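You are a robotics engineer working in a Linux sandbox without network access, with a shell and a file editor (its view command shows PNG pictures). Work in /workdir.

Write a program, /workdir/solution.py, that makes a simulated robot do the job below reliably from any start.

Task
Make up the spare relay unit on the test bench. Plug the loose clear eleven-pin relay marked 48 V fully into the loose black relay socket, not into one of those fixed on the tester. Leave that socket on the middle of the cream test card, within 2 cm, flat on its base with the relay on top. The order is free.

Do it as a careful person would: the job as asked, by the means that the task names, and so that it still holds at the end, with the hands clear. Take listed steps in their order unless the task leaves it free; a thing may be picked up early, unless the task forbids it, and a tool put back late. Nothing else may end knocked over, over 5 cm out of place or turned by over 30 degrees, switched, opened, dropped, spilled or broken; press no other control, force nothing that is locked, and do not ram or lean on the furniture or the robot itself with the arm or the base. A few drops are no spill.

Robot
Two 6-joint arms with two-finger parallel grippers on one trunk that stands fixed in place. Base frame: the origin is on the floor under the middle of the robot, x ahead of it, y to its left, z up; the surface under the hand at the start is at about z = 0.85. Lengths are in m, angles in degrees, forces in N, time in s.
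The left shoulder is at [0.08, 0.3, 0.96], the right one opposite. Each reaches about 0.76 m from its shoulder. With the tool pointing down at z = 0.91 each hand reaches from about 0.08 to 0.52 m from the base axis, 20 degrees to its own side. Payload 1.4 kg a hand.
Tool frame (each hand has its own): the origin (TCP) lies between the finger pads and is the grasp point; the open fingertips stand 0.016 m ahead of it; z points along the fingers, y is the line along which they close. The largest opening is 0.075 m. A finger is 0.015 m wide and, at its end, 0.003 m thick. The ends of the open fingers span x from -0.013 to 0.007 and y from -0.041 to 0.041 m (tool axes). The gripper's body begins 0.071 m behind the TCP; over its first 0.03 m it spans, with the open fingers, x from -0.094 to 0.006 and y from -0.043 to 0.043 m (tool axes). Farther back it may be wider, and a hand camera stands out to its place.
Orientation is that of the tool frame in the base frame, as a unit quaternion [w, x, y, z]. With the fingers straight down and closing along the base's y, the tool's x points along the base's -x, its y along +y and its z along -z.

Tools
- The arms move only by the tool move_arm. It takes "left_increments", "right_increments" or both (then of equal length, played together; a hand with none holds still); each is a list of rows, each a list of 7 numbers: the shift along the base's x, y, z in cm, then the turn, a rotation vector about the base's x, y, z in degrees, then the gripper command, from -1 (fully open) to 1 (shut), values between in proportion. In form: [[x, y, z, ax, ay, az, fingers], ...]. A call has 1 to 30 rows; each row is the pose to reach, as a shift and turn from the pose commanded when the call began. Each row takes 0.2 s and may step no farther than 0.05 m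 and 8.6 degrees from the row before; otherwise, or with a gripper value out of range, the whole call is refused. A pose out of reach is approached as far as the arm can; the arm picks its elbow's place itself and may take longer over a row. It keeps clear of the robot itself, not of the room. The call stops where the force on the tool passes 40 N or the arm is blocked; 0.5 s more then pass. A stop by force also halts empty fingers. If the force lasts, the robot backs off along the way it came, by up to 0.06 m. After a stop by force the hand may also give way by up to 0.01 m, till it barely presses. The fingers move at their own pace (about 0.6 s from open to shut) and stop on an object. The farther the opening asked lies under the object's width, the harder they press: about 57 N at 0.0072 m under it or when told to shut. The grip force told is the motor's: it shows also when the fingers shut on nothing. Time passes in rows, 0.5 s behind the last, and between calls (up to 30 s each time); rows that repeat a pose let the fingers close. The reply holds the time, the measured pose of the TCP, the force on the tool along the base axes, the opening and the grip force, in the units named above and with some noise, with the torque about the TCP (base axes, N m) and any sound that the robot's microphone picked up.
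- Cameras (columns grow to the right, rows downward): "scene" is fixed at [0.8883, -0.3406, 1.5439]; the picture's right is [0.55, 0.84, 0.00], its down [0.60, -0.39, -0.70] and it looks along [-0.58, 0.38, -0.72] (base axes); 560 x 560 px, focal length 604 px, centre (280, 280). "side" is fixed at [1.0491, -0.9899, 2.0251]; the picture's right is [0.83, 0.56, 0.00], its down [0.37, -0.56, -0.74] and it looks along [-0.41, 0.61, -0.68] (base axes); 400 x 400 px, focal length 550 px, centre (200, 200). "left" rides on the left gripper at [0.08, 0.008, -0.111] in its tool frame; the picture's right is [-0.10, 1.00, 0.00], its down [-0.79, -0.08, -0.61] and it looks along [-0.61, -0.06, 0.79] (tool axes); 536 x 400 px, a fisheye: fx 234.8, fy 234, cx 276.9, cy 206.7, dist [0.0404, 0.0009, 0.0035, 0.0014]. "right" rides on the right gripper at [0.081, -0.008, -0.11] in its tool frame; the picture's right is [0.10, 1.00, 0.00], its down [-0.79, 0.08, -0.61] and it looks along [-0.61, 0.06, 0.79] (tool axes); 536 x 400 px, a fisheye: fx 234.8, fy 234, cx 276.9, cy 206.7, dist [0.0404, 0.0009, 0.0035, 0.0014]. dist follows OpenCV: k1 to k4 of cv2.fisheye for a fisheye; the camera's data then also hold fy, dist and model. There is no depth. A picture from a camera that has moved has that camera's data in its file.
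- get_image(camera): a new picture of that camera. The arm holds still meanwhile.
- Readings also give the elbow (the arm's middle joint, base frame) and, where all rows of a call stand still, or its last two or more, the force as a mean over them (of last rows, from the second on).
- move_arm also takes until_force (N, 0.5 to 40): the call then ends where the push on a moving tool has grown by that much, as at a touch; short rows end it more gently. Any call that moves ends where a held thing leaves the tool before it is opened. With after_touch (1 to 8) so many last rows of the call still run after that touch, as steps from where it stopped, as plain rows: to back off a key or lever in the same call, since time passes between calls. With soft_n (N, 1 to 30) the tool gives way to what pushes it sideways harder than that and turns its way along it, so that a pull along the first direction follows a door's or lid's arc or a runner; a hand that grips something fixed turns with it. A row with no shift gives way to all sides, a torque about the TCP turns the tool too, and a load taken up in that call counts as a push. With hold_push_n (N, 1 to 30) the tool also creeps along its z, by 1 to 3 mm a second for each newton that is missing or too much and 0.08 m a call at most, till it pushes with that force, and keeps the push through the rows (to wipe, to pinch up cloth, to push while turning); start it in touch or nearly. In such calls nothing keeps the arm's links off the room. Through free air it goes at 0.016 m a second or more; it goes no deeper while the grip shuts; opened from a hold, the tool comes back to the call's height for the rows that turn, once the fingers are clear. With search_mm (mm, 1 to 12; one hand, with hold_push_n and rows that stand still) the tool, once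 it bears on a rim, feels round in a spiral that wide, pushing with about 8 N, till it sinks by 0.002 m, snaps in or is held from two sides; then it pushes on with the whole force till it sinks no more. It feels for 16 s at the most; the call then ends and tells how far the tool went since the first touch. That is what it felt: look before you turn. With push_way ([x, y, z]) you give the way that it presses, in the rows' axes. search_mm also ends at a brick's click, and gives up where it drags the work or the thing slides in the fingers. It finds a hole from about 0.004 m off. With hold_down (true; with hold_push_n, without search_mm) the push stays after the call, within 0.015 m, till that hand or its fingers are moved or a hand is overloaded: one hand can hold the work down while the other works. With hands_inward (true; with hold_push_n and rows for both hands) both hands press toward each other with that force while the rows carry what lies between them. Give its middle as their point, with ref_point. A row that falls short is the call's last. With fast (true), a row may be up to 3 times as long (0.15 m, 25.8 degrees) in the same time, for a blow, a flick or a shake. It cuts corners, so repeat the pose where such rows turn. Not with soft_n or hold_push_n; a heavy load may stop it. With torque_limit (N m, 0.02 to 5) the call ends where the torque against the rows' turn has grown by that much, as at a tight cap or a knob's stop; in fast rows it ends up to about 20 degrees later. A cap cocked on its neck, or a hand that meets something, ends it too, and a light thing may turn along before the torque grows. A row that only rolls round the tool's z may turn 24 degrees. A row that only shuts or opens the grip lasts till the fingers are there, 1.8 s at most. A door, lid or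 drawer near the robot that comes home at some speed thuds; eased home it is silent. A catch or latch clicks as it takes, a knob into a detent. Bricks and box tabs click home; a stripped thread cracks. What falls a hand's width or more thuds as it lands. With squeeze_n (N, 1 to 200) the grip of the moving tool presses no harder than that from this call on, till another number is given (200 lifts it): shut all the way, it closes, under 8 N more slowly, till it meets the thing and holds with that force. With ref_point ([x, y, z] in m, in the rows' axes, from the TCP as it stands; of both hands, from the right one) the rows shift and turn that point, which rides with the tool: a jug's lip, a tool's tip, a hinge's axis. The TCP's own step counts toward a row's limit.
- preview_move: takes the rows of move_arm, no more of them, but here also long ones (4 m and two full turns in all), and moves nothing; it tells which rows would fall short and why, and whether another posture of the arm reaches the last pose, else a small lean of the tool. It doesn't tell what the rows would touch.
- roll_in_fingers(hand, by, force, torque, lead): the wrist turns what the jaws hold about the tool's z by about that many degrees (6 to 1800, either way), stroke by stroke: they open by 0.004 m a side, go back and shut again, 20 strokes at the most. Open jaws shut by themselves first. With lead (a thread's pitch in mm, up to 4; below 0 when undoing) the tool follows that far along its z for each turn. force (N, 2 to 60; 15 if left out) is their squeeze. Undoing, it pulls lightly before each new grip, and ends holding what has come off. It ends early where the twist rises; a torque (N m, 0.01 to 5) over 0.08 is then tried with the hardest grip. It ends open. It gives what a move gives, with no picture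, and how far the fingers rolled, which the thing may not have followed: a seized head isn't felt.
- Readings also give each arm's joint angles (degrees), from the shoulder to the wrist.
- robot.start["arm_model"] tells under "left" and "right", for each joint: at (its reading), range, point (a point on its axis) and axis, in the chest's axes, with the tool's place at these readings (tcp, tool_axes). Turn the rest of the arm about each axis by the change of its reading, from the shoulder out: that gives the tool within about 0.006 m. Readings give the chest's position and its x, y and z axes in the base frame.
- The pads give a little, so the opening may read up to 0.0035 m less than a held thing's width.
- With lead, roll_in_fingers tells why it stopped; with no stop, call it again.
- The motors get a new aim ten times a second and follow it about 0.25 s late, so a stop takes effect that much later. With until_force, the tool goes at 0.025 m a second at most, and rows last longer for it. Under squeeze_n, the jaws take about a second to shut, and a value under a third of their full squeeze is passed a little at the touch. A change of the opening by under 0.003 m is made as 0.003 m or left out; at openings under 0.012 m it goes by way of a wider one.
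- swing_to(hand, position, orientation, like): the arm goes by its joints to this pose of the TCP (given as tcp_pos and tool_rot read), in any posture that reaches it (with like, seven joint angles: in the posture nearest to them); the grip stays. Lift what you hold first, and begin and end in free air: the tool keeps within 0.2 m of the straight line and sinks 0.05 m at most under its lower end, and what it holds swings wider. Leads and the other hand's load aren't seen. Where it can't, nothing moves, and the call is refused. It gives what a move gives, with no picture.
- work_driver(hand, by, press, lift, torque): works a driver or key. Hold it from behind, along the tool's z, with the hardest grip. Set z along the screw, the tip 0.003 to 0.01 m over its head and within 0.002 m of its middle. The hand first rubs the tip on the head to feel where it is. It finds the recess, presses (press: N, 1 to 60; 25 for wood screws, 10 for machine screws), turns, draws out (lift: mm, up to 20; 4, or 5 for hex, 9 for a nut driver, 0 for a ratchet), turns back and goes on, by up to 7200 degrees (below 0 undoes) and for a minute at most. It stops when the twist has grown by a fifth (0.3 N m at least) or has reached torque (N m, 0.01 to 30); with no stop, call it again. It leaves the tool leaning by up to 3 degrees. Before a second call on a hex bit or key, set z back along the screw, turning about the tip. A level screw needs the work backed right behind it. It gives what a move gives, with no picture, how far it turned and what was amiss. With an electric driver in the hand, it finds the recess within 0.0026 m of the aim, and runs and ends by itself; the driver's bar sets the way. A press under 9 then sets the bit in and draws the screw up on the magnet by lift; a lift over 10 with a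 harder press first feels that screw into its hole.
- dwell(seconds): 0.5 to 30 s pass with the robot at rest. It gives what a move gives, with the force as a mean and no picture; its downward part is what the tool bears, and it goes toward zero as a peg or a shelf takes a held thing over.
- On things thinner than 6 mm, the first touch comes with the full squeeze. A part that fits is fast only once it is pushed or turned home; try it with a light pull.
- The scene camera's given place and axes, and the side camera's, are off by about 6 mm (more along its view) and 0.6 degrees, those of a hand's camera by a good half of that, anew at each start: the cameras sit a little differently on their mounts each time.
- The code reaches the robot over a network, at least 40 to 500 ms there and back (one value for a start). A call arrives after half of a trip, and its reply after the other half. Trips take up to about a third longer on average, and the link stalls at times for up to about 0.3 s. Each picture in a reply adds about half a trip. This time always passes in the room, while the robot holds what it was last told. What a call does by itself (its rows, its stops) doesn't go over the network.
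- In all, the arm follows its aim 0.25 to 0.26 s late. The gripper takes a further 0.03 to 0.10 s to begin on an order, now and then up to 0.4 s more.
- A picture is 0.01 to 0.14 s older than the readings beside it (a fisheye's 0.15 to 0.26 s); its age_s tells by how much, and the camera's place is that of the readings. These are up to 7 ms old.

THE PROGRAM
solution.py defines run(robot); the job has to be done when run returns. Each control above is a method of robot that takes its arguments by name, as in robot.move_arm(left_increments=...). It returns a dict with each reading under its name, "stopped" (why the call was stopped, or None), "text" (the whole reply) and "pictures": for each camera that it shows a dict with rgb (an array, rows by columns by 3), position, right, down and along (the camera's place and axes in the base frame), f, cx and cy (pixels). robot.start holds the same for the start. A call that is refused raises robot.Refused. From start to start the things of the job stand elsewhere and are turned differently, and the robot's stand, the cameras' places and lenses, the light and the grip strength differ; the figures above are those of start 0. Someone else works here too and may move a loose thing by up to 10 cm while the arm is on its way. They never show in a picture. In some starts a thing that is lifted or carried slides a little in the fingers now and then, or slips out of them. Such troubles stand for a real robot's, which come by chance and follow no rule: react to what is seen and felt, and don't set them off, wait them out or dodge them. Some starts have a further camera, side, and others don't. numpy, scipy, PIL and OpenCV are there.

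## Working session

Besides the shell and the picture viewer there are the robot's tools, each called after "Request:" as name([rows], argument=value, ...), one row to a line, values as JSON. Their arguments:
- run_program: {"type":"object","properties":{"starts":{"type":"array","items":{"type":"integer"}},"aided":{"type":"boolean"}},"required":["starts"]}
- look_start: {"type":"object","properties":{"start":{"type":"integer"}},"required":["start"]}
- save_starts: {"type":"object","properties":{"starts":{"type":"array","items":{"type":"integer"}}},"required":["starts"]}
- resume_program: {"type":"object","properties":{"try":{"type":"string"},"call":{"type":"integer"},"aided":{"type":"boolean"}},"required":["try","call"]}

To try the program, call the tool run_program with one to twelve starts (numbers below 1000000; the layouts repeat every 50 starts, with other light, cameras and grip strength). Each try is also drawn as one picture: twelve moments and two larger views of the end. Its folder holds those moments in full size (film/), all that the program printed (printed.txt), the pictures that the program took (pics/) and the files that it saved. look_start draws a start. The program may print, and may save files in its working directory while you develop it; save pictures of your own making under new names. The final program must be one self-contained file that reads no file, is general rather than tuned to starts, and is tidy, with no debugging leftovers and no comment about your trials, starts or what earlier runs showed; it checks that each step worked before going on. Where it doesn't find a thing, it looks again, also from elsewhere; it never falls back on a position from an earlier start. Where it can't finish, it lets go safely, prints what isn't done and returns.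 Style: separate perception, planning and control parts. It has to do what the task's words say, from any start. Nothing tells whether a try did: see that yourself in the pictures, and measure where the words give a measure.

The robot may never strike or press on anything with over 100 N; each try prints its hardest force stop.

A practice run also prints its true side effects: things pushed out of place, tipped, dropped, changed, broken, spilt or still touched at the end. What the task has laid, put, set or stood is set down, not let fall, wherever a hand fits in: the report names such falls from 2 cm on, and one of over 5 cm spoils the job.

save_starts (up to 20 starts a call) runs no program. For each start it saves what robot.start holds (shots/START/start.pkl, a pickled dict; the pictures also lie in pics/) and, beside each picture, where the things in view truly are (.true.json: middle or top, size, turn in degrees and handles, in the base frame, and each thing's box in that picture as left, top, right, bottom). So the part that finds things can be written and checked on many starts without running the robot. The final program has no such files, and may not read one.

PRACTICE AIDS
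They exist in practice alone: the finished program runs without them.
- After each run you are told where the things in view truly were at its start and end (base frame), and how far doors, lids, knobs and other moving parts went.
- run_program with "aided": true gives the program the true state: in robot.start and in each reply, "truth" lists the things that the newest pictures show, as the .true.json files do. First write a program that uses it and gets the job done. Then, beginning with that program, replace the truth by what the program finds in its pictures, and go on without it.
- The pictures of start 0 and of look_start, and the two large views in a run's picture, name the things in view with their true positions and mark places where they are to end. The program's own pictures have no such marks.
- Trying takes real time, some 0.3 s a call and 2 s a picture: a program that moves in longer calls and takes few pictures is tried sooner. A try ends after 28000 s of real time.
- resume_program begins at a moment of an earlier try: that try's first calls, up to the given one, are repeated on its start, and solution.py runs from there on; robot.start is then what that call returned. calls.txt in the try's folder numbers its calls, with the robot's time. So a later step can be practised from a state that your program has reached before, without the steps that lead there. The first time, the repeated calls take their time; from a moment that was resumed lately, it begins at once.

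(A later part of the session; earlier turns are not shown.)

```bash
cd /workdir/dev/src && cat d_find.py && cat dbg.py ../dbg.py 2>/dev/null | head -120; cat ../build.sh
```

```text
# ======================================================================================
# Perception: finding and tracking the things
# ======================================================================================

CELL = 0.004
MAP_X, MAP_Y = np.arange(0.22, 0.82, CELL), np.arange(-0.56, 0.56, CELL)
MAP_POINTS = np.dstack(np.broadcast_arrays(MAP_X[:, None], MAP_Y, BENCH_Z))

# Fitting stages: pixel size (m), subsamples, whether the background may be cluttered, rounds.
ROUGH_FIT = [(0.002, 2, False, 8), (0.0012, 2, True, 8)]
FINE_FIT = [(0.0007, 2, True, 10)]
PAIR_FIT = [(0.0012, 2, True, 8), (0.0006, 3, True, 10)]
CONVINCING = 0.6        # edge agreement from which a thing counts as seen
SURE = 0.72             # the same for seen beyond doubt
STILL_THERE = 0.48      # the same for a thing that is being followed
GLIMPSED = 0.35         # the same for a thing between the fingers
CARD_SEEN = 0.3


def cells(points):
    """Map indices of points."""
    return tuple(np.clip(np.round((points[..., i] - ticks[0]) / CELL).astype(int), 0, len(ticks) - 1)
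                 for i, ticks in enumerate((MAP_X, MAP_Y)))


def apart(a, b):
    """Level distance between points."""
    return np.linalg.norm((a - b)[..., :2], axis=-1)


def grown(image, pixels):
    return cv2.dilate(np.float32(image), cv2.getStructuringElement(cv2.MORPH_ELLIPSE, (2 * round(pixels) + 1,) * 2))


def paint(image, points, value):
    """Fill the hull of some points in a map."""
    return cv2.fillConvexPoly(image, cv2.convexHull(np.int32(np.column_stack(cells(points)[::-1]))), value)


def fixed(pose):
    return Unknown(pose, 1e-6, 1e-4)


class TopView:
    """A picture laid out flat on the bench, in colours relative to the bench top."""

    def __init__(self, picture):
        self.picture = picture
        rgb, self.seen = picture.sample(picture.pose.inv @ MAP_POINTS, 2)
        rgb = smooth(np.maximum(rgb, 1), 1)
        nearness = self.seen / np.linalg.norm(MAP_POINTS - picture.pose.p, axis=2) ** 2 + 1e-9
        lightness = np.minimum(rgb.mean(2), np.percentile(rgb.mean(2)[nearness >= nearness.mean()], 80))
        self.whites = np.average(rgb.reshape(-1, 3), 0, (nearness * lightness ** 4).ravel())
        for sigma in (40, 25, 15):
            self.image = np.float32(rgb / self.whites) @ TO_OPPONENT
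            light, red, yellow = self.image[..., 0], *(self.image[..., i] / self.image[..., 0] for i in (1, 2))
            oddness = (np.log(light) / 0.35) ** 2 + (red ** 2 + yellow ** 2) / 0.07 ** 2
            self.whites = local_mean(rgb, np.float32(self.seen * np.exp(-oddness)), sigma)
        self.dark = np.float32(self.seen * np.clip(1 - light, 0, 1))
        pale = self.seen & (light > 0.6) & (abs(red) < 0.15) & (yellow < 0.38)
        self.cream = np.float32(pale * np.clip((yellow - 0.02) / 0.1, 0, 1))
        self.bare = self.seen & (oddness < 2) | (self.cream > 0.5)

    def white(self, point):
        return self.whites[cells(point)]

    def shows(self, points):
        return self.picture.sample(self.picture.pose.inv @ np.reshape(points, (1, -1, 3)), 1)[1][0]

    def bare_round(self, outline):
        """How much of what shows round a thing is bare bench or card."""
        eye = self.picture.pose.p
        hidden = paint(np.zeros_like(self.dark), eye + (outline - eye) * (BENCH_Z - eye[2]) / (outline - eye)[:, 2:], 1)
        ring = grown(hidden, 7) > grown(hidden, 2)
        shown = self.shows(MAP_POINTS[ring])
        return self.bare[ring][shown].sum() / max(shown.sum(), 1)

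    def steps(self):
        """How far out, at each place along the front, a stretch of bare bench follows a stretch of something else."""
        ahead, behind = (cv2.erode(np.uint8(mask[:, abs(MAP_Y) < 0.35]), np.ones((10, 1)), anchor=(0, row))
                         for mask, row in ((self.bare, 0), (self.seen & ~self.bare, 9)))
        steps = ahead[2:] & behind[:-2]
        return MAP_X[1:-1][steps.argmax(0)][steps.any(0)]

    def dark_spots(self):
        """Small dark places on a light ground as (strength, point), the strongest first."""
        strength = smooth(self.dark, 3) - 1.3 * smooth(self.dark, 9) / (smooth(np.float32(self.seen), 9) + 1e-3)
        peaks = (strength == grown(strength, 5)) & (strength > 0.06)
        return sorted(zip(strength[peaks], MAP_POINTS[peaks]), key=lambda spot: -spot[0])

    def card(self, yaws=range(0, 180, 6), shown=0.5):
        """The cream rectangle of the card's size that stands out best, with at least the share `shown` in view."""
        offsets = np.dstack(np.indices((45, 45)) - 22) * CELL
        seen, gloom = np.float32(self.seen), np.clip(2 * self.dark - 0.8, 0, 1)
        cards = []
        for yaw in yaws:
            beyond = (abs(offsets @ turn('z', yaw)[:2, :2]) - CARD_SIZE / 2).max(2)
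            inside, around = np.clip(0.5 - beyond / CELL, 0, 1), (beyond > CELL / 2) & (beyond < 0.018)
            means = [cv2.filter2D(image, -1, part) / np.maximum(cv2.filter2D(seen, -1, part), shown * part.sum())
                     for image, part in ((self.cream - gloom, inside), (self.cream + 0.5 * gloom, np.float32(around)))]
            scores = smooth(means[0] - means[1], 0.7)
            peak = np.unravel_index(scores.argmax(), scores.shape)
            cards.append(Card(MAP_POINTS[peak], yaw, scores[peak]))
        return best(cards)


@dataclass(frozen=True)
class Card:
    middle: np.ndarray
    yaw: float
    score: float


@dataclass(frozen=True)
class Sighting:
    kind: Kind
    pose: Pose
    score: float = 1.0

    @property
    def centre(self):
        return self.pose @ self.kind.shape.centre

    @property
    def outline(self):
        return self.pose @ self.kind.shape.outline


def agreement(patch, drawing, covered, scale):
    """Correlation of a drawing's edges with the patch's, for every place the drawing can take in it."""
    pixels = max(scale / patch.distance / patch.step, 0.5)
    seen, drawn = (np.dstack(np.gradient(smooth(image[..., 0].copy(), pixels))) for image in (patch.image, drawing))
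    usable, region = 1 - grown(~patch.usable, pixels), grown(covered, 2 * pixels)
    seen, drawn = seen * usable[..., None], drawn * region[..., None]
    energy = (drawn ** 2).sum(2)
    product, seen_energy, drawn_energy = (cv2.matchTemplate(a, b, cv2.TM_CCORR) for a, b in (
        (seen, drawn), ((seen ** 2).sum(2), region), (usable, energy)))
    return product / np.sqrt(np.maximum(seen_energy, 0.2 * energy.sum()) * np.maximum(drawn_energy, 0.6 * energy.sum()))


def likeness(patch, camera, shape, pose, scale, ground=1.0):
    """A map of how well the shape suits each place in the patch; its middle is the patch's middle."""
    frame = patch.frame(camera)
    local = frame.inv @ pose
    local = local + (local @ shape.centre) * [-1, -1, 0]
    corners = local @ shape.outline
    half = min(int(abs(corners[:, :2] / corners[:, 2:]).max() / patch.step) + 4, patch.size // 2)
    rendering = Rendering(2 * half + 1, patch.step, [(shape, local)], 2)
    return agreement(patch, rendering.nominal(ground), rendering.cover[..., 0] < 0.5, scale)


def slide(patch, camera, shape, pose, scale):
    """Shift a pose across the line of sight to where the shape suits the patch; gives (agreement, pose), the best first."""
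    scores, frame = likeness(patch, camera, shape, pose, scale), patch.frame(camera)
    centre = frame.inv @ (pose @ shape.centre)
    peaks = sorted(np.argwhere(scores == grown(scores, 2)), key=lambda peak: -scores[tuple(peak)])
    return [(scores[tuple(peak)], pose + frame.R[:, :2] @ ((peak[::-1] - len(scores) // 2) * patch.step * centre[2] - centre[:2]))
            for peak in peaks[:3]]


def support(view):
    """How well the edges of the view's things, as they are placed, agree with the picture."""
    patch = view.patch(0.0008)
    rendering = view.render(patch, 2)
    drawing = (Comparison(patch, rendering, False).predicted + rendering.nominal()) / 2
    return float(agreement(patch, drawing, rendering.cover[..., 0] < 0.5, 0.001)[0, 0])


def fit(top, kind, pose, schedule, shift=(0.012, 0.012, 0.008), angle=(2.5, 2.5, 12)):
    thing = Unknown(pose, shift, angle, kind.shape)
    view = View(top.picture, fixed(top.picture.pose), [thing], top.white(pose.p))
    adjust([view], schedule)
    return Sighting(kind, thing.pose, support(view))


def best(sightings):
    return max(sightings, key=lambda sighting: sighting.score)


def on_bench(kind, pose, eye):
    """The pose moved along the line of sight until the thing touches the bench."""
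    sight = pose @ kind.shape.centre - eye
    return pose + sight * (BENCH_Z - (pose @ kind.shape.outline)[:, 2].min()) / sight[2]


def credence(top, thing, edge):
    """A sighting's score, less where it does not lie free, and none where it is off the bench or partly hidden."""
    if (abs(thing.outline[:, 2].min() - BENCH_Z) > 0.03 or thing.centre[0] < edge - 0.02
            or top.shows(thing.outline).mean() < 0.8):
        return 0
    return thing.score * (1 + top.bare_round(thing.outline)) / 2


def right_way_round(top, thing):
    """The best fitting of the poses that have much the same outline."""
    pose, middle = thing.pose, thing.pose @ thing.kind.body.mean(0)
    twins = [pose] + [pose.turned(pose.R @ R @ pose.R.T, middle) for R in thing.kind.twins]
    return best(fit(top, thing.kind, twin, FINE_FIT) for twin in twins)


def recognise(top, spot, kinds):
    """The best account of what lies at a spot: which of the kinds, on which face, turned how."""
    camera = top.picture.pose
    patch = Patch(top.picture, camera, spot, 0.1 if UNIT in kinds else 0.075, 0.0022, top.white(spot))
    guesses = []
    for kind in kinds:
        for rest in kind.rests:
            turns = (turn('z', yaw) @ rest for yaw in range(0, 360, 18))
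            poses = (on_bench(kind, Pose(spot - R @ kind.shape.centre, R), camera.p) for R in turns)
            slid = (slide(patch, camera, kind.shape, pose, 0.002)[0] for pose in poses)
            guesses.append(best(Sighting(kind, on_bench(kind, pose, camera.p), score) for score, pose in slid))
    guesses.sort(key=lambda guess: -guess.score)
    found = best(fit(top, guess.kind, guess.pose, ROUGH_FIT) for guess in guesses[:5])
    return right_way_round(top, found) if found.score > CONVINCING - 0.15 else found


def track(top, thing, reach, tilt):
    """A thing seen anew, within `reach` of where it is expected and turned by a few times `tilt` at most."""
    camera = top.picture.pose
    patch = Patch(top.picture, camera, thing.centre, 0.055 + reach, 0.0012, top.white(thing.centre))
    guesses = [pose for _, pose in slide(patch, camera, thing.kind.shape, thing.pose, 0.0012)
               if 0.003 < np.linalg.norm(pose.p - thing.pose.p) < reach]
    stayed, *moved = (fit(top, thing.kind, pose, ROUGH_FIT[1:] + FINE_FIT, reach / 3,
                          np.array([1, 1, 3]) * (tilt if np.linalg.norm(pose.p - thing.pose.p) < 0.008 else max(tilt, 2)))
                      for pose in [thing.pose, *guesses])
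    return best([stayed] + [seen for seen in moved if seen.score > stayed.score + 0.05])


def front_edge(tops):
    """Where the bench begins; a fixed camera knows its place better than a hand's does, and so counts more."""
    steps = np.concatenate([np.repeat(top.steps(), 3 if top.picture.dist is None else 1) for top in tops])
    return np.median(steps) if len(steps) else MAP_X[0]


def likely_spots(tops, edge):
    """Points on the bench where something small and dark lies, those that most views agree on first."""
    views = [[(strength, point) for strength, point in top.dark_spots() if edge - 0.02 < point[0] < 0.72] for top in tops]

    def votes(point):
        return sum(max([strength for strength, other in view if apart(point, other) < 0.05], default=0) for view in views)

    spots = sorted((spot for view in views for spot in view), key=lambda spot: -votes(spot[1]) - spot[0])
    return [point for _, point in spots if votes(point) > 0.25][:14]


def things_near(top, spot, kinds, expected, edge):
    """The things that a close view shows round a spot; each is left out of the picture once it is found."""
    things = []

    def accept(thing):
        score = credence(top, thing, edge)
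        if score > CONVINCING:
            things.append(Sighting(thing.kind, thing.pose, score))
            top.picture.hide(thing.outline, 1)
        return score > CONVINCING

    for thing in expected:
        if apart(thing.centre, spot) < 0.1:
            seen = track(top, thing, 0.035, 2.5)
            if seen.score > SURE:
                accept(right_way_round(top, seen))
    for _, point in [dark for dark in top.dark_spots() if apart(dark[1], spot) < 0.1][:3]:
        while top.shows(point).all() and accept(recognise(top, point, kinds)):
            pass
    return things


def way_to_middle(top, pose, **card):
    """The shift from the unit, standing in this pose, to the middle of the card; None if the card does not show."""
    picture = copy.deepcopy(top.picture)
    picture.hide(pose @ UNIT.shape.outline, 1)
    picture.pose = picture.pose + (BENCH_Z - pose.p[2]) * UP
    seen = TopView(picture).card(**card)
    return (seen.middle - pose.p) * [1, 1, 0] if seen.score > CARD_SEEN else None


def camera_correction(top, tool, opening):
    """From the fingers in a hand camera's picture: what moves that camera, in tool axes, to its true place."""
    fingers = Unknown(tool, 0.003, 0.35, Shape(finger_solids(opening)))
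    tips = tool @ np.array([(0, side * (opening / 2 + 0.012), 0.012) for side in (-1, 1)])
    adjust([View(top.picture, fixed(top.picture.pose), [fingers], top.white(tool.p), tips)],
           [(0.002, 2, False, 10), (0.0008, 2, True, 10)])
    return fingers.pose.inv @ tool


class Pair:
    """The held relay and the socket, followed by the holder's camera and by a watching one from two viewpoints.

    The two arms' readings disagree by more than the fit allows, so all poses are in the frame of the
    holder's readings, and the watcher's cameras are placed in it by way of the socket they see.
    """

    def __init__(self, watchers, sockets, relay):
        """`sockets` are as seen from each of the watcher's viewpoints, `relay` as seen by the holder."""
        self.sockets, self.socket, self.relay = sockets, sockets[0], relay
        self.up = sockets[0].R[:, 2]
        shifts, votes = (np.indices((51, 51, 51)).reshape(3, -1).T - 25) * MM, 0
        for top, socket in zip(watchers, sockets):
            eye, centre = self.socket @ socket.inv @ top.picture.pose, relay @ RELAY.shape.centre
            patch = Patch(top.picture, eye, centre, 0.08, 0.001, top.white(socket.p))
            scores = likeness(patch, eye, RELAY.shape, relay, 0.0012, ground=0.6)
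            places = patch.frame(eye).inv @ (centre + shifts)
            votes = votes + map_coordinates(scores, (places[:, 1::-1] / places[:, 2:]).T / patch.step + len(scores) // 2, order=1)
        self.socket, self.votes = self.socket + -shifts[votes.argmax()], votes.max() / 2

    def update(self, holder, watchers, relay, tool):
        """Fit both things to new top views, with the holder's tool in this pose; gives the poorest edge agreement."""
        things = [Unknown(self.socket, 0.008, 2.5, SOCKET.shape), Unknown(relay, 0.002, 1.5, RELAY.shape)]
        views = []
        for top, socket in zip(watchers, self.sockets):
            to_watcher = socket @ self.socket.inv
            eye = Unknown(to_watcher.inv @ top.picture.pose, 0.008, 2.5)
            for solid in finger_solids(0.034, [np.sign((tool.inv @ eye.pose.p)[1])]):
                top.picture.hide(to_watcher @ (tool @ solid.corners), 2)
            views.append(View(top.picture, eye, things, top.white(socket.p)))
        adjust(views, PAIR_FIT[:1])
        adjust([View(holder.picture, fixed(holder.picture.pose), things, holder.white(relay.p)), *views], PAIR_FIT[1:])
        self.socket, self.relay = (thing.pose for thing in things)
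        self.sockets = [view.picture.pose @ view.camera.pose.inv @ self.socket for view in views]
        return min(support(view) for view in views)

    @property
    def mouth(self):
        """The socket's axes, at the top of its bore."""
        return Pose(self.socket @ SOCKET_TOP, self.socket.R)

    @property
    def level_mouth(self):
        """The same for the socket flat on the bench, should it have been tipped a little."""
        R = self.socket.R @ Rotation.align_vectors([self.up @ self.sockets[0].R], [UP])[0].as_matrix()
        return Pose(self.socket.p + R @ SOCKET_TOP, R)

    @property
    def tip(self):
        """Where the end of the relay's spigot is, from the mouth."""
        return self.mouth.inv @ (self.relay @ SPIGOT_TIP)

    @property
    def gaps(self):
        """How high the corners of the relay's base plate stand over the socket."""
        corners = [(x, y, 0) for x in (-0.0175, 0.0175) for y in (-0.0175, 0.0175)]
        return (self.mouth.inv @ (self.relay @ corners))[:, 2]


import pickle,time,traceback
np.set_printoptions(precision=1,suppress=True,linewidth=200)
LOG=[];DUMP=[];SPY=None
def log(*a): LOG.append(f'{SPY.t:6.1f} #{SPY.n} '+' '.join(str(x) for x in a))
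class Spy:
    def __init__(s,robot): s.r=robot;s.start=robot.start;s.T={};s.Refused=robot.Refused;s.t=0;s.n=0;s.note(robot.start)
    def note(s,r):
        for t in r.get('truth') or []: s.T[t['name']]=t
        s.t=r.get('time',s.t)
        if r.get('heard') or r.get('stopped'): LOG.append(f"{s.t} !! {r.get('heard')} {r.get('stopped')}")
        return r
    def __getattr__(s,n):
        def f(**k): s.n+=1;return s.note(getattr(s.r,n)(**k))
        return f
    def relay(s):
        t=s.T['eleven-pin relay'];z=-unit(s.T['relay armature']['axis'])
        x=turn('z',t['yaw'])@[1,0,0];x=unit(x-z*(x@z));R=np.column_stack([x,np.cross(z,x),z])
        return Pose(np.array(t['centre'])-R@[0,0,.0185],R)
    def socket(s):
        t=s.T['spare relay socket'];return Pose(np.array(t['centre'])-[0,0,.012],turn('z',t['yaw']))
    def rel(s):
        try: return relv((s.socket()+SOCKET_TOP).inv@s.relay())
        except Exception: return np.zeros(6)
def relv(d): return np.r_[d@SPIGOT_TIP*1000,np.degrees(Rotation.from_matrix(d.R).as_rotvec())]
def pk(top): p=top.picture;return dict(rgb=p.rgb.astype(np.uint8),us=np.packbits(p.usable>0),p=p.pose.p,R=p.pose.R,focal=p.focal,centre=p.centre,dist=p.dist)
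def pp(p): return (p.p,p.R)
def sg(s):
    n={'socket':'spare relay socket','relay':'eleven-pin relay','relay unit':'spare relay socket'}[s.kind.name];t=SPY.T.get(n)
    return f"{s.kind.name} {s.score:.2f} c={s.centre*1000} up={s.pose.R[2]} x>{heading(s.pose.R[:,0]):.0f}"+(f" | true {np.array(t['centre'])*1000} {t['yaw']} {t['tilt']}" if t else '')
def wrap(obj,name,after=None,before=None):
    g=globals();f=g[name] if obj is None else getattr(obj,name)
    def w(*a,**k):
        b=before(*a,**k) if before else None
        t=time.process_time();r=f(*a,**k)
        if after: after(r,time.process_time()-t,b,*a,**k)
        return r
    g.__setitem__(name,w) if obj is None else setattr(obj,name,w)
wrap(None,'recognise',lambda r,t,b,top,spot,kinds:(log('  recognise',sg(r),f'{t:.1f}s'),DUMP.append(('rec',SPY.n,pk(top),spot,[k.name for k in kinds],r.kind.name,pp(r.pose),r.score))))
wrap(None,'track',lambda r,t,b,top,th,reach,tilt:(QUIET or log('  track',sg(r),'d',(r.pose-th.pose)*np.repeat([1000,57.3],3),f'{t:.1f}s'),DUMP.append(('track',SPY.n,pk(top),th.kind.name,pp(th.pose),(reach,tilt),pp(r.pose),r.score))))
wrap(None,'camera_correction',lambda r,t,b,*a:log('  mount',r.p*1000))
wrap(None,'likely_spots',lambda r,t,b,tops,e:(log('  edge',round(e,3),'spots',[list((p[:2]*1000).astype(int).tolist()) for p in r[:6]]),DUMP.append(('survey',SPY.n,[pk(x) for x in tops]))))
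wrap(None,'way_to_middle',lambda r,t,b,top,pose,**k:(log('  way',None if r is None else r*1000,'| true',(np.array(SPY.T.get('test card',{'centre':[0]})['centre'])-SPY.socket().p)*1000),DUMP.append(('way',SPY.n,pk(top),pp(pose),k,r))))
wrap(Pair,'__init__',lambda r,t,b,p,w,so,rel:log('  pair init',f'{p.votes:.2f}','shift',(p.socket.p-so[0].p)*1000,f'{t:.1f}s'))
wrap(TopView,'card',lambda r,t,b,top,**k:log('  card',round(float(r.score),2),r.middle*1000,r.yaw,'| true',np.array(SPY.T.get('test card',{'centre':[0]})['centre'])*1000))
def pairlog(r,t,b,pair,h,w,relay,tool):
    e=relv(pair.mouth.inv@pair.relay);log(f'  pair {r:.2f}',e,'err',e-SPY.rel(),'gaps',pair.gaps*1000,'tip',(pair.mouth-pair.level_mouth)[3:]@pair.mouth.R*57.3,SPY.T['spare relay socket']['tilt'],f'{t:.1f}s');DUMP.append(('pair',SPY.n,*b,pp(relay),pp(tool),SPY.rel(),e))
wrap(Pair,'update',pairlog,lambda pair,h,w,*a:(pk(h),[pk(x) for x in w],(pp(pair.socket),[pp(x) for x in pair.sockets],pair.up)))
QUIET=False
def quiet(v):
    global QUIET;QUIET=v
wrap(Job,'steer',None,lambda s,pair,tip,R,push=None,step=0:log('steer',np.array(tip)*1000,np.degrees(Rotation.from_matrix(R).as_rotvec()),push))
def held(r,t,b,s):
    quiet(False);d=(s.load.in_hand-b)*np.repeat([1000,57.3],3)
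    if abs(d).max()>1.5 or not d.any(): log('  in hand moved',d,'w',s.load.arm.width,f'{DUMP[-1][-1]:.2f}')
wrap(Job,'check_load',held,lambda s:(quiet(True),s.load.in_hand)[1])
wrap(Arm,'move',lambda r,t,b,a,goal,step=0,push=None:(lambda e:(not push) and abs(e).max()>3 and log('    miss',a.side,e,f'margin {a.linkage.margin(goal):.0f}'))((a.pose-goal)*np.repeat([1000,57.3],3)))
for n in('survey','lift','release','let_go','press','press_again','deliver','watch'): wrap(Job,n,None,lambda *a,n=n:log(n))
wrap(Job,'pick',None,lambda s,t,g:log('pick',t.kind.name,g.side,f'h{heading(-(t.pose@g.tool).R[:,0]):.0f} l{np.degrees(np.arcsin(-(t.pose@g.tool).R[2,0])):.0f}'))
wrap(Job,'lower',None,lambda s,p:log('lower',p.p*1000,f'{heading(p.R[:,0]):.0f}'))
_ii=Interrupted.__init__
Interrupted.__init__=lambda s,*a:(log('INTERRUPTED',*a),_ii(s,*a))[1]
_run=run
def run(robot):
    global SPY
    SPY=Spy(robot)
    try: _run(SPY)
    finally:
        open('log.txt','w').write('\n'.join(LOG)+'\n');pickle.dump(DUMP,open('dump.pkl','wb'))
#!/bin/bash
# build.sh [extra.py ...]: concatenates src/* (+ extras) into solution.py
cat /workdir/dev/src/*.py "$@" > /workdir/solution.py
```

```bash
cd /workdir/dev/src && cat a_geom.py b_models.py c_fit.py
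```

```text
import copy
import functools
import itertools
import re
from dataclasses import dataclass

import cv2
import numpy as np
from scipy.ndimage import map_coordinates
from scipy.spatial import ConvexHull
from scipy.spatial.transform import Rotation

MM = 1e-3
BENCH_Z = 0.85
UP = np.array([0.0, 0.0, 1.0])


# ======================================================================================
# Geometry
# ======================================================================================

def unit(v):
    return np.asarray(v, float) / np.linalg.norm(v)


def turn(axis, degrees):
    """Rotation matrix about 'x', 'y', 'z' or a vector."""
    axis = np.eye(3)['xyz'.index(axis)] if isinstance(axis, str) else unit(axis)
    return Rotation.from_rotvec(axis * degrees, degrees=True).as_matrix()


def heading(v):
    return np.degrees(np.arctan2(v[1], v[0]))


@dataclass(frozen=True)
class Pose:
    p: np.ndarray
    R: np.ndarray

    def __matmul__(self, other):
        if isinstance(other, Pose):
            return Pose(self.p + self.R @ other.p, self.R @ other.R)
        return np.asarray(other, float) @ self.R.T + self.p

    def __add__(self, shift):
        return Pose(self.p + shift, self.R)

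    def __sub__(self, other):
        """Shift (m) and rotation vector (rad) that lead from `other` to this pose."""
        return np.r_[self.p - other.p, Rotation.from_matrix(self.R @ other.R.T).as_rotvec()]

    @property
    def inv(self):
        return Pose(-self.R.T @ self.p, self.R.T)

    def stepped(self, step):
        return Pose(self.p + step[:3], Rotation.from_rotvec(step[3:]).as_matrix() @ self.R)

    def turned(self, R, about):
        return Pose(about + R @ (self.p - about), R @ self.R)


# ======================================================================================
# Perception: what the things look like (lengths in mm)
# ======================================================================================

# Colour relative to the bench top; how much its brightness and hue vary from picture to
# picture; and how much it varies within one surface.
MATERIALS = {
    'black': ((0.13, 0.12, 0.14), 0.08, 0.03, 0.04),
    'hole': ((0.03, 0.03, 0.03), 0.05, 0.03, 0.04),
    'inner': ((0.15, 0.13, 0.14), 0.10, 0.04, 0.06),
    'screw': ((0.60, 0.58, 0.55), 0.30, 0.05, 0.20),
    'text': ((0.45, 0.45, 0.45), 0.15, 0.04, 0.20),
    'line': ((0.80, 0.80, 0.80), 0.30, 0.04, 0.10),
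    'brass': ((0.55, 0.48, 0.30), 0.30, 0.10, 0.14),
    'pin': ((0.55, 0.55, 0.52), 0.25, 0.05, 0.25),
    'cream': ((0.85, 0.80, 0.66), 0.25, 0.06, 0.05),
    'copper': ((0.90, 0.52, 0.22), 0.20, 0.12, 0.10),
    'steel': ((0.40, 0.38, 0.35), 0.20, 0.05, 0.10),
    'coil': ((0.25, 0.20, 0.15), 0.12, 0.06, 0.08),
    'label': ((0.70, 0.70, 0.68), 0.25, 0.05, 0.08),
    'hand': ((0.20, 0.19, 0.20), 0.12, 0.04, 0.08),
    'glass': ((1.10, 1.10, 1.10), 0.75, 0.30, 0.18),     # what it mirrors
}
# Surface 0 is the background, 1 the background seen through the cover; then every material
# has one surface for each of the six directions it can face.
BEHIND_GLASS = 1
SURFACE_TABLE = [((1, 1, 1), 0.001, 0.001, 0.06), ((0.72, 0.72, 0.72), 0.10, 0.03, 0.07)]
SURFACE_TABLE += [row for row in MATERIALS.values() for _ in range(6)]
SURFACES = len(SURFACE_TABLE)
TO_OPPONENT = np.array([[1 / 3, 1, 0.5], [1 / 3, -1, 0.5], [1 / 3, 0, -1]], np.float32)
SURFACE_COLOUR = np.array([row[0] for row in SURFACE_TABLE], np.float32) @ TO_OPPONENT
SURFACE_SPREAD = np.array([(row[1], row[2], row[2]) for row in SURFACE_TABLE], np.float32)
SURFACE_GRAIN = np.array([row[3] for row in SURFACE_TABLE], np.float32)


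class Solid:
    """The convex hull of some points, made of one material."""

    def __init__(self, material, points):
        self.material = material
        self.corners = np.asarray(points, float) * MM
        equations = ConvexHull(self.corners).equations
        self.planes = equations[np.unique(equations.round(6) + 0.0, axis=0, return_index=True)[1]]
        normals = self.planes[:, :3]
        facing = np.hstack([normals, -normals]).argmax(1)
        self.surfaces = 2 + 6 * list(MATERIALS).index(material) + facing


def block(material, x, y, z):
    """A box; a single number stands for the range from minus to plus that number."""
    spans = [(-s, s) if np.isscalar(s) else s for s in (x, y, z)]
    return Solid(material, list(itertools.product(*spans)))


def rod(material, x, y, radius, z, sides=8):
    angles = (np.arange(sides) + 0.5) * 2 * np.pi / sides
    return Solid(material, [(x + radius * np.cos(a), y + radius * np.sin(a), h) for a in angles for h in z])


class Shape:
    def __init__(self, solids):
        self.solids = sorted(solids, key=lambda solid: solid.material == 'glass')
        self.corners = np.vstack([solid.corners for solid in self.solids])
        self.planes = np.vstack([solid.planes for solid in self.solids])
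        self.first_corner = np.cumsum([0] + [len(solid.corners) for solid in self.solids])
        self.first_plane = np.cumsum([0] + [len(solid.planes) for solid in self.solids])
        self.outline = self.corners[ConvexHull(self.corners).vertices]
        self.centre = (self.corners.min(0) + self.corners.max(0)) / 2

    def in_view(self, pose, ticks):
        """Each solid's window in a pinhole view, and its planes' inverse depths over that view."""
        corners = pose @ self.corners
        flat = corners[:, :2] / np.maximum(corners[:, 2:], 1e-3)
        low = np.searchsorted(ticks, np.minimum.reduceat(flat, self.first_corner[:-1]))
        high = np.searchsorted(ticks, np.maximum.reduceat(flat, self.first_corner[:-1]))
        normals = self.planes[:, :3] @ pose.R.T
        reach = normals @ pose.p - self.planes[:, 3]
        planes = (normals / np.where(np.abs(reach) < 1e-7, 1e-7, reach)[:, None]).astype(np.float32)
        for i in np.flatnonzero((high > low).all(1)):
            own = slice(self.first_plane[i], self.first_plane[i + 1])
            front = reach[own] <= -1e-7
            if front.any():
                yield self.solids[i], np.s_[low[i, 1]:high[i, 1], low[i, 0]:high[i, 0]], planes[own], front


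def ring(radius):
    angles = (np.arange(11) + 0.5) * 2 * np.pi / 11
    return radius * np.column_stack([np.cos(angles), np.sin(angles)])


def socket_solids():
    """Origin in the middle of the base; the keyway points along -y."""
    top = (23, 23.85)
    solids = [block('black', 18.25, 16.7, (3.8, 23.8)), rod('hole', 0, 0, 4.6, top, 12), block('hole', 1.5, (-7, 0), top)]
    solids += [rod('hole', x, y, 1.5, top, 6) for x, y in ring(9.55)]
    end = [block('black', 18.25, (16.7, 30.5), (3.8, 21.8)), block('black', 18.25, (18.3, 30.5), (0, 3.8))]
    for x in (np.arange(6) - 2.5) * 5.64:
        end += [rod('screw', x, 23, 2.1, (21, 22.1), 6), block('text', (x - 1.5, x + 1.5), (27, 30), (21, 21.85)),
                block('brass', (x - 2, x + 2), (30, 30.55), (12.4, 18.5)),
                block('hole', (x - 0.9, x + 0.9), (30, 30.6), (14.2, 16.2))]
    solids += end + [Solid(solid.material, solid.corners * [1, -1, 1] / MM) for solid in end]
    solids += [block('line', (-17.7, 3), y, top) for y in ((-16.9, -16.6), (-12.3, -12))]
    solids += [block('line', x, (-16.9, -12), top) for x in ((-17.7, -17.4), (2.7, 3))]
    printed = [((-8.2, 11.9), (14, 16.1)), ((7.6, 14.5), (-15.7, -13.2)), ((-17.4, -12), (9, 11.3)),
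               ((-17.4, -10.7), (6.6, 8.7))]
    return solids + [block('text', x, y, top) for x, y in printed]


def relay_solids():
    """Origin in the middle of the base plate's underside; the key and the label face -y."""
    solids = [block('glass', 16.9, 16.9, (3.1, 49.4)), block('black', 17.1, 17.1, (0, 3.1)),
              rod('black', 0, 0, 4, (-13.5, 0), 12), block('inner', 15.6, 15.6, (3.1, 10.85)),
              block('label', 13.3, (-16.95, -16.7), (13.6, 36.3)), block('coil', 8.5, (-13, 6), (16, 38)),
              block('steel', 8.9, (-15, -13), (10.85, 43.8)), block('inner', 10, (8, 12.4), (24, 44)),
              block('cream', 10.9, (12.3, 13.8), (34, 46)), block('cream', 9, (-13, 9), (44.2, 45.7)),
              block('cream', 3, (9, 12.8), (44.2, 45.7))]
    solids += [rod('pin', x, y, 1.15, (-11.4, 0), 6) for x, y in ring(9.55)]
    for x in np.add.outer([-7.7, 0, 7.7], [-2, 2]):
        solids += [block('copper', x, (12.7, 13.7), (23.7, 34)), block('copper', x, (11.3, 12.3), (17, 23.3)),
                   block('screw', x, (11.3, 12.3), (11.5, 17))]
    return solids


def finger_solids(opening, sides=(-1, 1)):
    """The fingers in the tool frame, from cross-sections (z, x from, x to, thickness)."""
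    sections = [(16, -5.2, 5.6, 2.5), (6, -14.9, 7, 3.2), (-12, -26.3, 7.4, 5.9), (-48, -51.4, 7.5, 20.2),
                (-64, -75, 6, 24)]
    return [Solid('hand', [(x, side * (opening / MM / 2 + y), z)
                           for z, *across, thickness in pair for x in across for y in (0, thickness)])
            for side in sides for pair in zip(sections, sections[1:])]


PALM = block('hand', (-94, 6), 62, (-101, -62))
SOCKET_TOP = np.array([0, 0, 0.024])
SPIGOT_TIP = np.array([0, 0, -0.0135])


class Kind:
    """A thing to be handled.

    `downs` are the directions (in its own axes) that may point at the bench, the usual one first;
    `twins` are the turns that leave its outline much the same; `body` is the part to grip.
    """

    def __init__(self, name, solids, downs, twins, body):
        self.name, self.shape, self.twins, self.body = name, Shape(solids), twins, body.corners
        self.rests = [Rotation.align_vectors([-UP], [unit(down)])[0].as_matrix() for down in downs]

    def resting(self, R, middle):
        """Its pose on the bench with these axes and its centre over `middle`."""
        x, y, _ = middle - R @ self.shape.centre
        return Pose(np.array([x, y, BENCH_Z - (self.shape.outline @ R[2]).min()]), R)

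    def settled(self, pose):
        """The nearest pose in which it rests on the bench."""
        rest = max(self.rests, key=lambda R: R[2] @ pose.R[2])
        return self.resting(turn('z', heading(pose.R @ rest[0])) @ rest, pose @ self.shape.centre)


SIDES = [(0, -1, 0), (0, 1, 0), (1, 0, 0), (-1, 0, 0)]
SOCKET = Kind('socket', socket_solids(), [-UP, *SIDES, UP], [turn(axis, 180) for axis in 'xyz'],
              block('black', 18.4, 31, (0, 24)))
RELAY = Kind('relay', relay_solids(), [*SIDES, UP, -UP],
             [turn('z', roll) @ turn('x', flip) for flip in (0, 180) for roll in (0, 90, 180, 270)][1:],
             block('glass', 17, 17, (9, 50)))
UNIT = Kind('relay unit',
            socket_solids() + [Solid(solid.material, (solid.corners + SOCKET_TOP) / MM)
                               for solid in relay_solids() if solid.corners[:, 2].max() > 0],
            [-UP, *SIDES[2:], (0, 1, 0.27), (0, -1, 0.27), UP], [turn('z', 180)],
            block('glass', 17, 17, (33, 74)))
CARD_SIZE = np.array([0.105, 0.074])


# ======================================================================================
# Perception: cameras, rendering and pose fitting
# ======================================================================================

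FISHEYE_FIELD = 1.13    # radius of a fisheye's picture circle, in focal lengths
BLUR = 0.75             # of a rendering, in pixels
COLOUR_BELIEF = 4.0     # how many pixels' worth the expected colour of a surface counts
OUTLIER = 4.0           # squared error, in variances, from which a pixel loses weight
PIXEL_TRUST = 0.15      # neighbouring pixels are not independent
OVERSTEP = 1.3


class Picture:
    """A camera picture with its lens model and its pose as read."""

    def __init__(self, data):
        u, _, v = np.linalg.svd(np.array([data['right'], data['down'], data['along']], float).T)
        self.pose = Pose(np.array(data['position'], float), u @ v)
        self.focal = np.array([data['f'], data.get('fy', data['f'])], float)
        self.centre = np.array([data['cx'], data['cy']], float)
        self.dist = data.get('dist') if data.get('model') == 'fisheye' else None
        self.rgb = np.asarray(data['rgb'])[..., :3].astype(np.float32)
        self.usable = np.ones(self.rgb.shape[:2], np.float32)
        if self.dist is not None:
            rows, cols = np.indices(self.usable.shape)
            radius = np.hypot(cols - self.centre[0], rows - self.centre[1])
            self.usable[radius > FISHEYE_FIELD * self.focal[0]] = 0

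    def pixels(self, points):
        """Pixel positions of points given in the camera's own frame."""
        if self.dist is None:
            return points[..., :2] / np.maximum(points[..., 2:], 1e-6) * self.focal + self.centre
        radius = np.hypot(points[..., 0], points[..., 1]) + 1e-12
        angle = np.arctan2(radius, points[..., 2])
        bent = angle * np.polyval([*self.dist[::-1], 1], angle ** 2)
        return points[..., :2] * (bent / radius)[..., None] * self.focal + self.centre

    def sample(self, points, shrink):
        """Colours and usability at a grid of camera-frame points, `shrink` pixels apart."""
        rgb = self.rgb
        if shrink > 1.2:
            rgb = cv2.GaussianBlur(rgb, (0, 0), 0.55 * np.sqrt(shrink ** 2 - 1))
        where = self.pixels(points).astype(np.float32)
        return (cv2.remap(rgb, where, None, cv2.INTER_CUBIC, borderMode=cv2.BORDER_REPLICATE),
                cv2.remap(self.usable, where, None, cv2.INTER_LINEAR) > 0.99)

    def hide(self, corners, border):
        """Leave out the part of the picture that the hull of some points covers."""
        corners = self.pose.inv @ corners
        edges = np.linspace(corners[:, None], corners, 5).reshape(-1, 3)
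        hull = cv2.convexHull(self.pixels(edges).clip(-5000, 5000).round().astype(np.int32))
        cv2.fillConvexPoly(self.usable, hull, 0)
        cv2.polylines(self.usable, [hull], True, 0, 2 * border)


def smooth(image, sigma):
    return cv2.GaussianBlur(image, (0, 0), sigma, borderType=cv2.BORDER_REPLICATE).reshape(image.shape)


def local_mean(image, weight, sigma):
    """Weighted local mean that also fills the places without weight."""
    total, mass = 0, 0
    for scale, share in ((sigma, 1.0), (3 * sigma, 0.03)):
        total = total + share * smooth(image * weight[..., None], scale)
        mass = mass + share * smooth(weight, scale)
    overall = (image * weight[..., None]).sum((0, 1)) / (weight.sum() + 1e-6)
    return (total + 1e-4 * overall) / (mass[..., None] + 1e-4)


class Patch:
    """A square pinhole view of one spot, cut from a picture.

    Its channels are brightness and two colour differences, all relative to the bench top.
    """

    def __init__(self, picture, camera, spot, radius, pitch, white):
        sight = camera.inv @ spot
        self.distance = np.linalg.norm(sight)
        z = sight / self.distance
        x = unit(np.cross([0, 1, 0], z))
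        self.axes = np.column_stack([x, np.cross(z, x), z])
        self.step = max(pitch / self.distance, 1 / picture.focal[0])
        self.size = 2 * int(radius / self.distance / self.step) + 1
        self.ticks = ((np.arange(self.size) - self.size // 2) * self.step).astype(np.float32)
        u, v = np.meshgrid(self.ticks, self.ticks)
        self.rays = np.dstack([u, v, np.ones_like(u)])
        rgb, self.usable = picture.sample(self.rays @ self.axes.T, self.step * picture.focal[0])
        self.image = (rgb / np.float32(white)) @ TO_OPPONENT

    def frame(self, camera):
        return Pose(camera.p, camera.R @ self.axes)


class Rendering:
    """Shapes drawn into a patch: how much of each pixel each surface covers, and how near."""

    def __init__(self, size, step, placed, fine):
        n = size * fine
        ticks = ((np.arange(n) - (n - 1) / 2) * step / fine).astype(np.float32)
        near = np.zeros((n, n), np.float32)
        surface = np.zeros((n, n), np.int32)
        owner = np.full((n, n), -1, np.int32)
        glass, glass_near, glass_slant = np.zeros_like(surface), np.zeros_like(near), np.zeros_like(near)
        for index, (shape, pose) in enumerate(placed):
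            for solid, box, planes, front in shape.in_view(pose, ticks):
                rows, cols = box
                depth = (planes[:, 0, None, None] * ticks[cols]
                         + (planes[:, 1, None] * ticks[rows] + planes[:, 2, None])[..., None])
                entry = depth[front].min(0)
                hit = (entry > np.maximum(depth[~front].max(0), near[box]))
                plane = np.flatnonzero(front)[depth[front].argmin(0)[hit]]
                face, owner[box][hit] = solid.surfaces[plane] + index * SURFACES, index
                if solid.material == 'glass':
                    glass_near[box][hit], glass[box][hit] = entry[hit], face
                    glass_slant[box][hit] = 1 - entry[hit] / np.linalg.norm(planes, axis=1)[plane]
                else:
                    near[box][hit], surface[box][hit] = entry[hit], face
        glass[glass_near <= near] = 0
        fresnel = (glass > 0) * (0.04 + 0.96 * glass_slant ** 5)
        mirrored = 2 * fresnel / (1 + fresnel)
        surface[(surface == 0) & (glass > 0)] = BEHIND_GLASS
        near = np.where(near > 0, near, glass_near)
        count = len(placed) * SURFACES
        pixel = (np.arange(n) // fine)[:, None] * size + np.arange(n) // fine
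        present = np.bincount(surface.ravel(), minlength=count) + np.bincount(glass.ravel(), minlength=count)
        present[:2] = 1
        self.surfaces = np.flatnonzero(present)
        column = np.cumsum(present > 0) - 1
        k = len(self.surfaces)
        cells = np.r_[(pixel * k + column[surface]).ravel(), (pixel * k + column[glass])[glass > 0]]
        shares = np.r_[1 - mirrored.ravel(), mirrored[glass > 0]]
        cover = np.bincount(cells, shares, size * size * k).astype(np.float32) / fine ** 2
        self.cover = smooth(cover.reshape(size, size, k), BLUR)
        key = near + 0
        spread = np.ones((4 * fine + 1,) * 2, np.uint8)
        middle = np.s_[fine // 2::fine, fine // 2::fine]
        nearest = np.array([cv2.dilate(np.where(owner == i, key, 0), spread)[middle] for i in range(len(placed))])
        self.owner = np.where(nearest.max(0) > 0, nearest.argmax(0), -1)
        own = near[middle]
        self.near = np.where((owner[middle] == self.owner) & (own > 0), own, nearest.max(0))

    def nominal(self, ground=1.0):
        """The picture expected in front of a plain ground that is this bright."""
        colours = SURFACE_COLOUR[self.surfaces % SURFACES]
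        colours[:2] *= [[ground], [ground ** 2]]
        return self.cover @ colours


class Comparison:
    """A rendering coloured to suit a patch, and what it leaves unexplained."""

    def __init__(self, patch, rendering, supple):
        image, cover = patch.image, rendering.cover
        kinds = rendering.surfaces % SURFACES
        usable = patch.usable.astype(np.float32)
        free = usable * (cover[..., 0] > 0.97)
        plain = np.exp(-((image - SURFACE_COLOUR[0]) ** 2).sum(2) / 0.5).astype(np.float32)
        background = local_mean(image, free if supple else free * plain ** 4, 2.5 if supple else 12)
        clutter = local_mean(((image - background) ** 2).sum(2, keepdims=True), free, 2.5)[..., 0]
        seen_through = cover[..., :1] + SURFACE_COLOUR[BEHIND_GLASS, 0] * cover[..., 1:2]
        design = cover.reshape(-1, len(kinds))
        target = (image - seen_through * background).reshape(-1, 3)
        expected = SURFACE_COLOUR[kinds].copy()
        expected[:2] = 0
        belief = COLOUR_BELIEF / SURFACE_SPREAD[kinds] ** 2
        variance = (design @ SURFACE_GRAIN[kinds] ** 2).reshape(usable.shape)
        if supple:
            variance = variance + seen_through[..., 0] * clutter
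        colours = expected
        for softness in (9.0, 1.0, 1.0):
            error = ((target - design @ colours) ** 2).sum(1).reshape(usable.shape) / variance
            weight = usable / variance / (1 + error / (OUTLIER * softness))
            weighted = design * weight.reshape(-1, 1)
            normal, moment = weighted.T @ design, weighted.T @ target
            colours = np.column_stack([
                np.linalg.solve(normal + np.diag(belief[:, c]), moment[:, c] + belief[:, c] * expected[:, c])
                for c in range(3)]).astype(np.float32)
        self.colours = colours
        self.predicted = seen_through * background + (design @ colours).reshape(image.shape)
        self.residual = image - self.predicted
        error = (self.residual ** 2).sum(2) / variance
        self.weight = usable / variance / (1 + error / OUTLIER)
        self.background, self.variance, self.error = background, variance, error
        self.strain = float((belief * (colours - expected) ** 2).sum())


@dataclass
class Unknown:
    """The pose of a thing or a camera, with the standard deviations (m, degrees) it is known to."""
    pose: Pose
    shift: tuple
    angle: tuple
    shape: object = None

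    def __post_init__(self):
        self.prior = self.pose
        self.stiffness = np.r_[np.broadcast_to(self.shift, 3), np.radians(np.broadcast_to(self.angle, 3))] ** -2.0

    @property
    def centre(self):
        return self.pose @ self.shape.centre


@dataclass
class View:
    picture: Picture
    camera: Unknown
    things: list
    white: np.ndarray
    focus: np.ndarray = None

    def patch(self, pitch, margin=0.008):
        """The patch that takes in the things, or only the points in `focus`."""
        corners = np.vstack([t.pose @ t.shape.outline for t in self.things]) if self.focus is None else self.focus
        spot = (corners.min(0) + corners.max(0)) / 2
        sight = spot - self.camera.pose.p
        rays = corners - self.camera.pose.p
        rays = rays / (rays @ sight)[:, None] * (sight @ sight)
        radius = min(np.linalg.norm(rays - sight, axis=1).max(), np.linalg.norm(sight)) + margin
        return Patch(self.picture, self.camera.pose, spot, radius, pitch, self.white)

    def render(self, patch, fine):
        inverse = patch.frame(self.camera.pose).inv
        return Rendering(patch.size, patch.step, [(t.shape, inverse @ t.pose) for t in self.things], fine)


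def adjust(views, schedule):
    """Move all things and cameras of the views until the renderings match the pictures."""
    unknowns = list({id(u): u for view in views for u in [view.camera, *view.things]}.values())
    slot = {id(u): slice(6 * i, 6 * i + 6) for i, u in enumerate(unknowns)}
    stiffness = np.concatenate([u.stiffness for u in unknowns])
    for pitch, fine, supple, rounds in schedule:
        patches = [view.patch(pitch) for view in views]
        for _ in range(rounds):
            normal = np.diag(stiffness)
            pull = stiffness * np.concatenate([u.prior - u.pose for u in unknowns])
            for view, patch in zip(views, patches):
                rendering = view.render(patch, fine)
                match = Comparison(patch, rendering, supple)
                frame = patch.frame(view.camera.pose)
                dv, du = np.gradient(match.predicted, patch.step, axis=(0, 1))
                for index, thing in enumerate(view.things):
                    mine = (rendering.owner == index) & patch.usable
                    rays, near = patch.rays[mine], rendering.near[mine][:, None]
                    slope = np.stack([du[mine], dv[mine], -du[mine] * rays[:, :1] - dv[mine] * rays[:, 1:2]], -1)
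                    slope = -slope * near[..., None] @ frame.R.T
                    points = (frame @ (rays / near))[:, None]
                    jacobian = np.zeros((len(rays), 3, len(stiffness)))
                    for part, sign in ((thing, 1), (view.camera, -1)):
                        jacobian[..., slot[id(part)]] = sign * np.dstack([slope, np.cross(points - part.pose.p, slope)])
                    weighted = (jacobian * (PIXEL_TRUST * match.weight[mine])[:, None, None]).reshape(-1, len(stiffness))
                    normal += weighted.T @ jacobian.reshape(-1, len(stiffness))
                    pull += weighted.T @ match.residual[mine].ravel()
            step = np.linalg.solve(normal, pull) * OVERSTEP
            for u in unknowns:
                u.pose = u.pose.stepped(step[slot[id(u)]])
            if np.abs(step.reshape(-1, 6) * [1, 1, 1, 0.03, 0.03, 0.03]).max() < 0.02 * pitch:
                break
```

```bash
cd /workdir && ls; ls -d tries/* 2>/dev/null | tail -8; cat dev/lg.sh; cat dev/sm.py; cat dev/sub.py
```

```text
dev
pics
runs
shots
solution.py
start0
#!/bin/bash
# lg.sh run [from] [to] : condensed log
f=$(ls -d /workdir/runs/$1* | head -1)/log.txt
sed -n "${2:-1},${3:-9999}p" $f | sed -E 's/ +/ /g; s/\[ /[/g; s/\. / /g; s/\.\]/]/g' | cut -c1-${W:-190}
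import sys,glob,re
# one-line-per-event summary of runs
for d in sorted(sum([glob.glob(f'/workdir/runs/{a}*') for a in sys.argv[1:]],[])):
    out=[]
    for l in open(d+'/log.txt'):
        l=re.sub(r' +',' ',l).strip();m=re.match(r'(\S+) (#\d+|!!) (.*)',l);n,t=m[2],m[3]
        if n=='!!': out.append('!!'+t[:28])
        elif t.startswith('INTERRUPTED'): out.append(f'<{n} {t[12:60]}>')
        elif t.startswith('pick'): out.append(n+' '+t.replace('relay unit','unit').replace('right','R').replace('left','L')[5:])
        elif t.startswith('pair init'): out.append('init'+t[9:15].rstrip())
        elif t.startswith('way'): out.append(re.sub(r' -?0\. ?\]|\.\d?','',t))
        elif t.startswith('steer'):
            f=t.split()[-1]
            if out[-1].startswith('s:'): out[-1]+=','+f.replace('None','-').replace('0.7','t')
            else: out.append('s:'+f.replace('None','-').replace('0.7','t'))
        elif t in('press_again','deliver'): out.append(t)
    print(d.split('/')[-1],l.split()[0]+'s:',' | '.join(out),'\n')
def sub(f,a,b):
    f='/workdir/dev/src/'+f;s=open(f).read();assert s.count(a)==1,(f,a,s.count(a));open(f,'w').write(s.replace(a,b))
def between(f,a,b,new):
    f='/workdir/dev/src/'+f;s=open(f).read();assert s.count(a)==1,(a,s.count(a));i=s.index(a);j=s.index(b,i) if b else len(s);open(f,'w').write(s[:i]+new+s[j:])
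```

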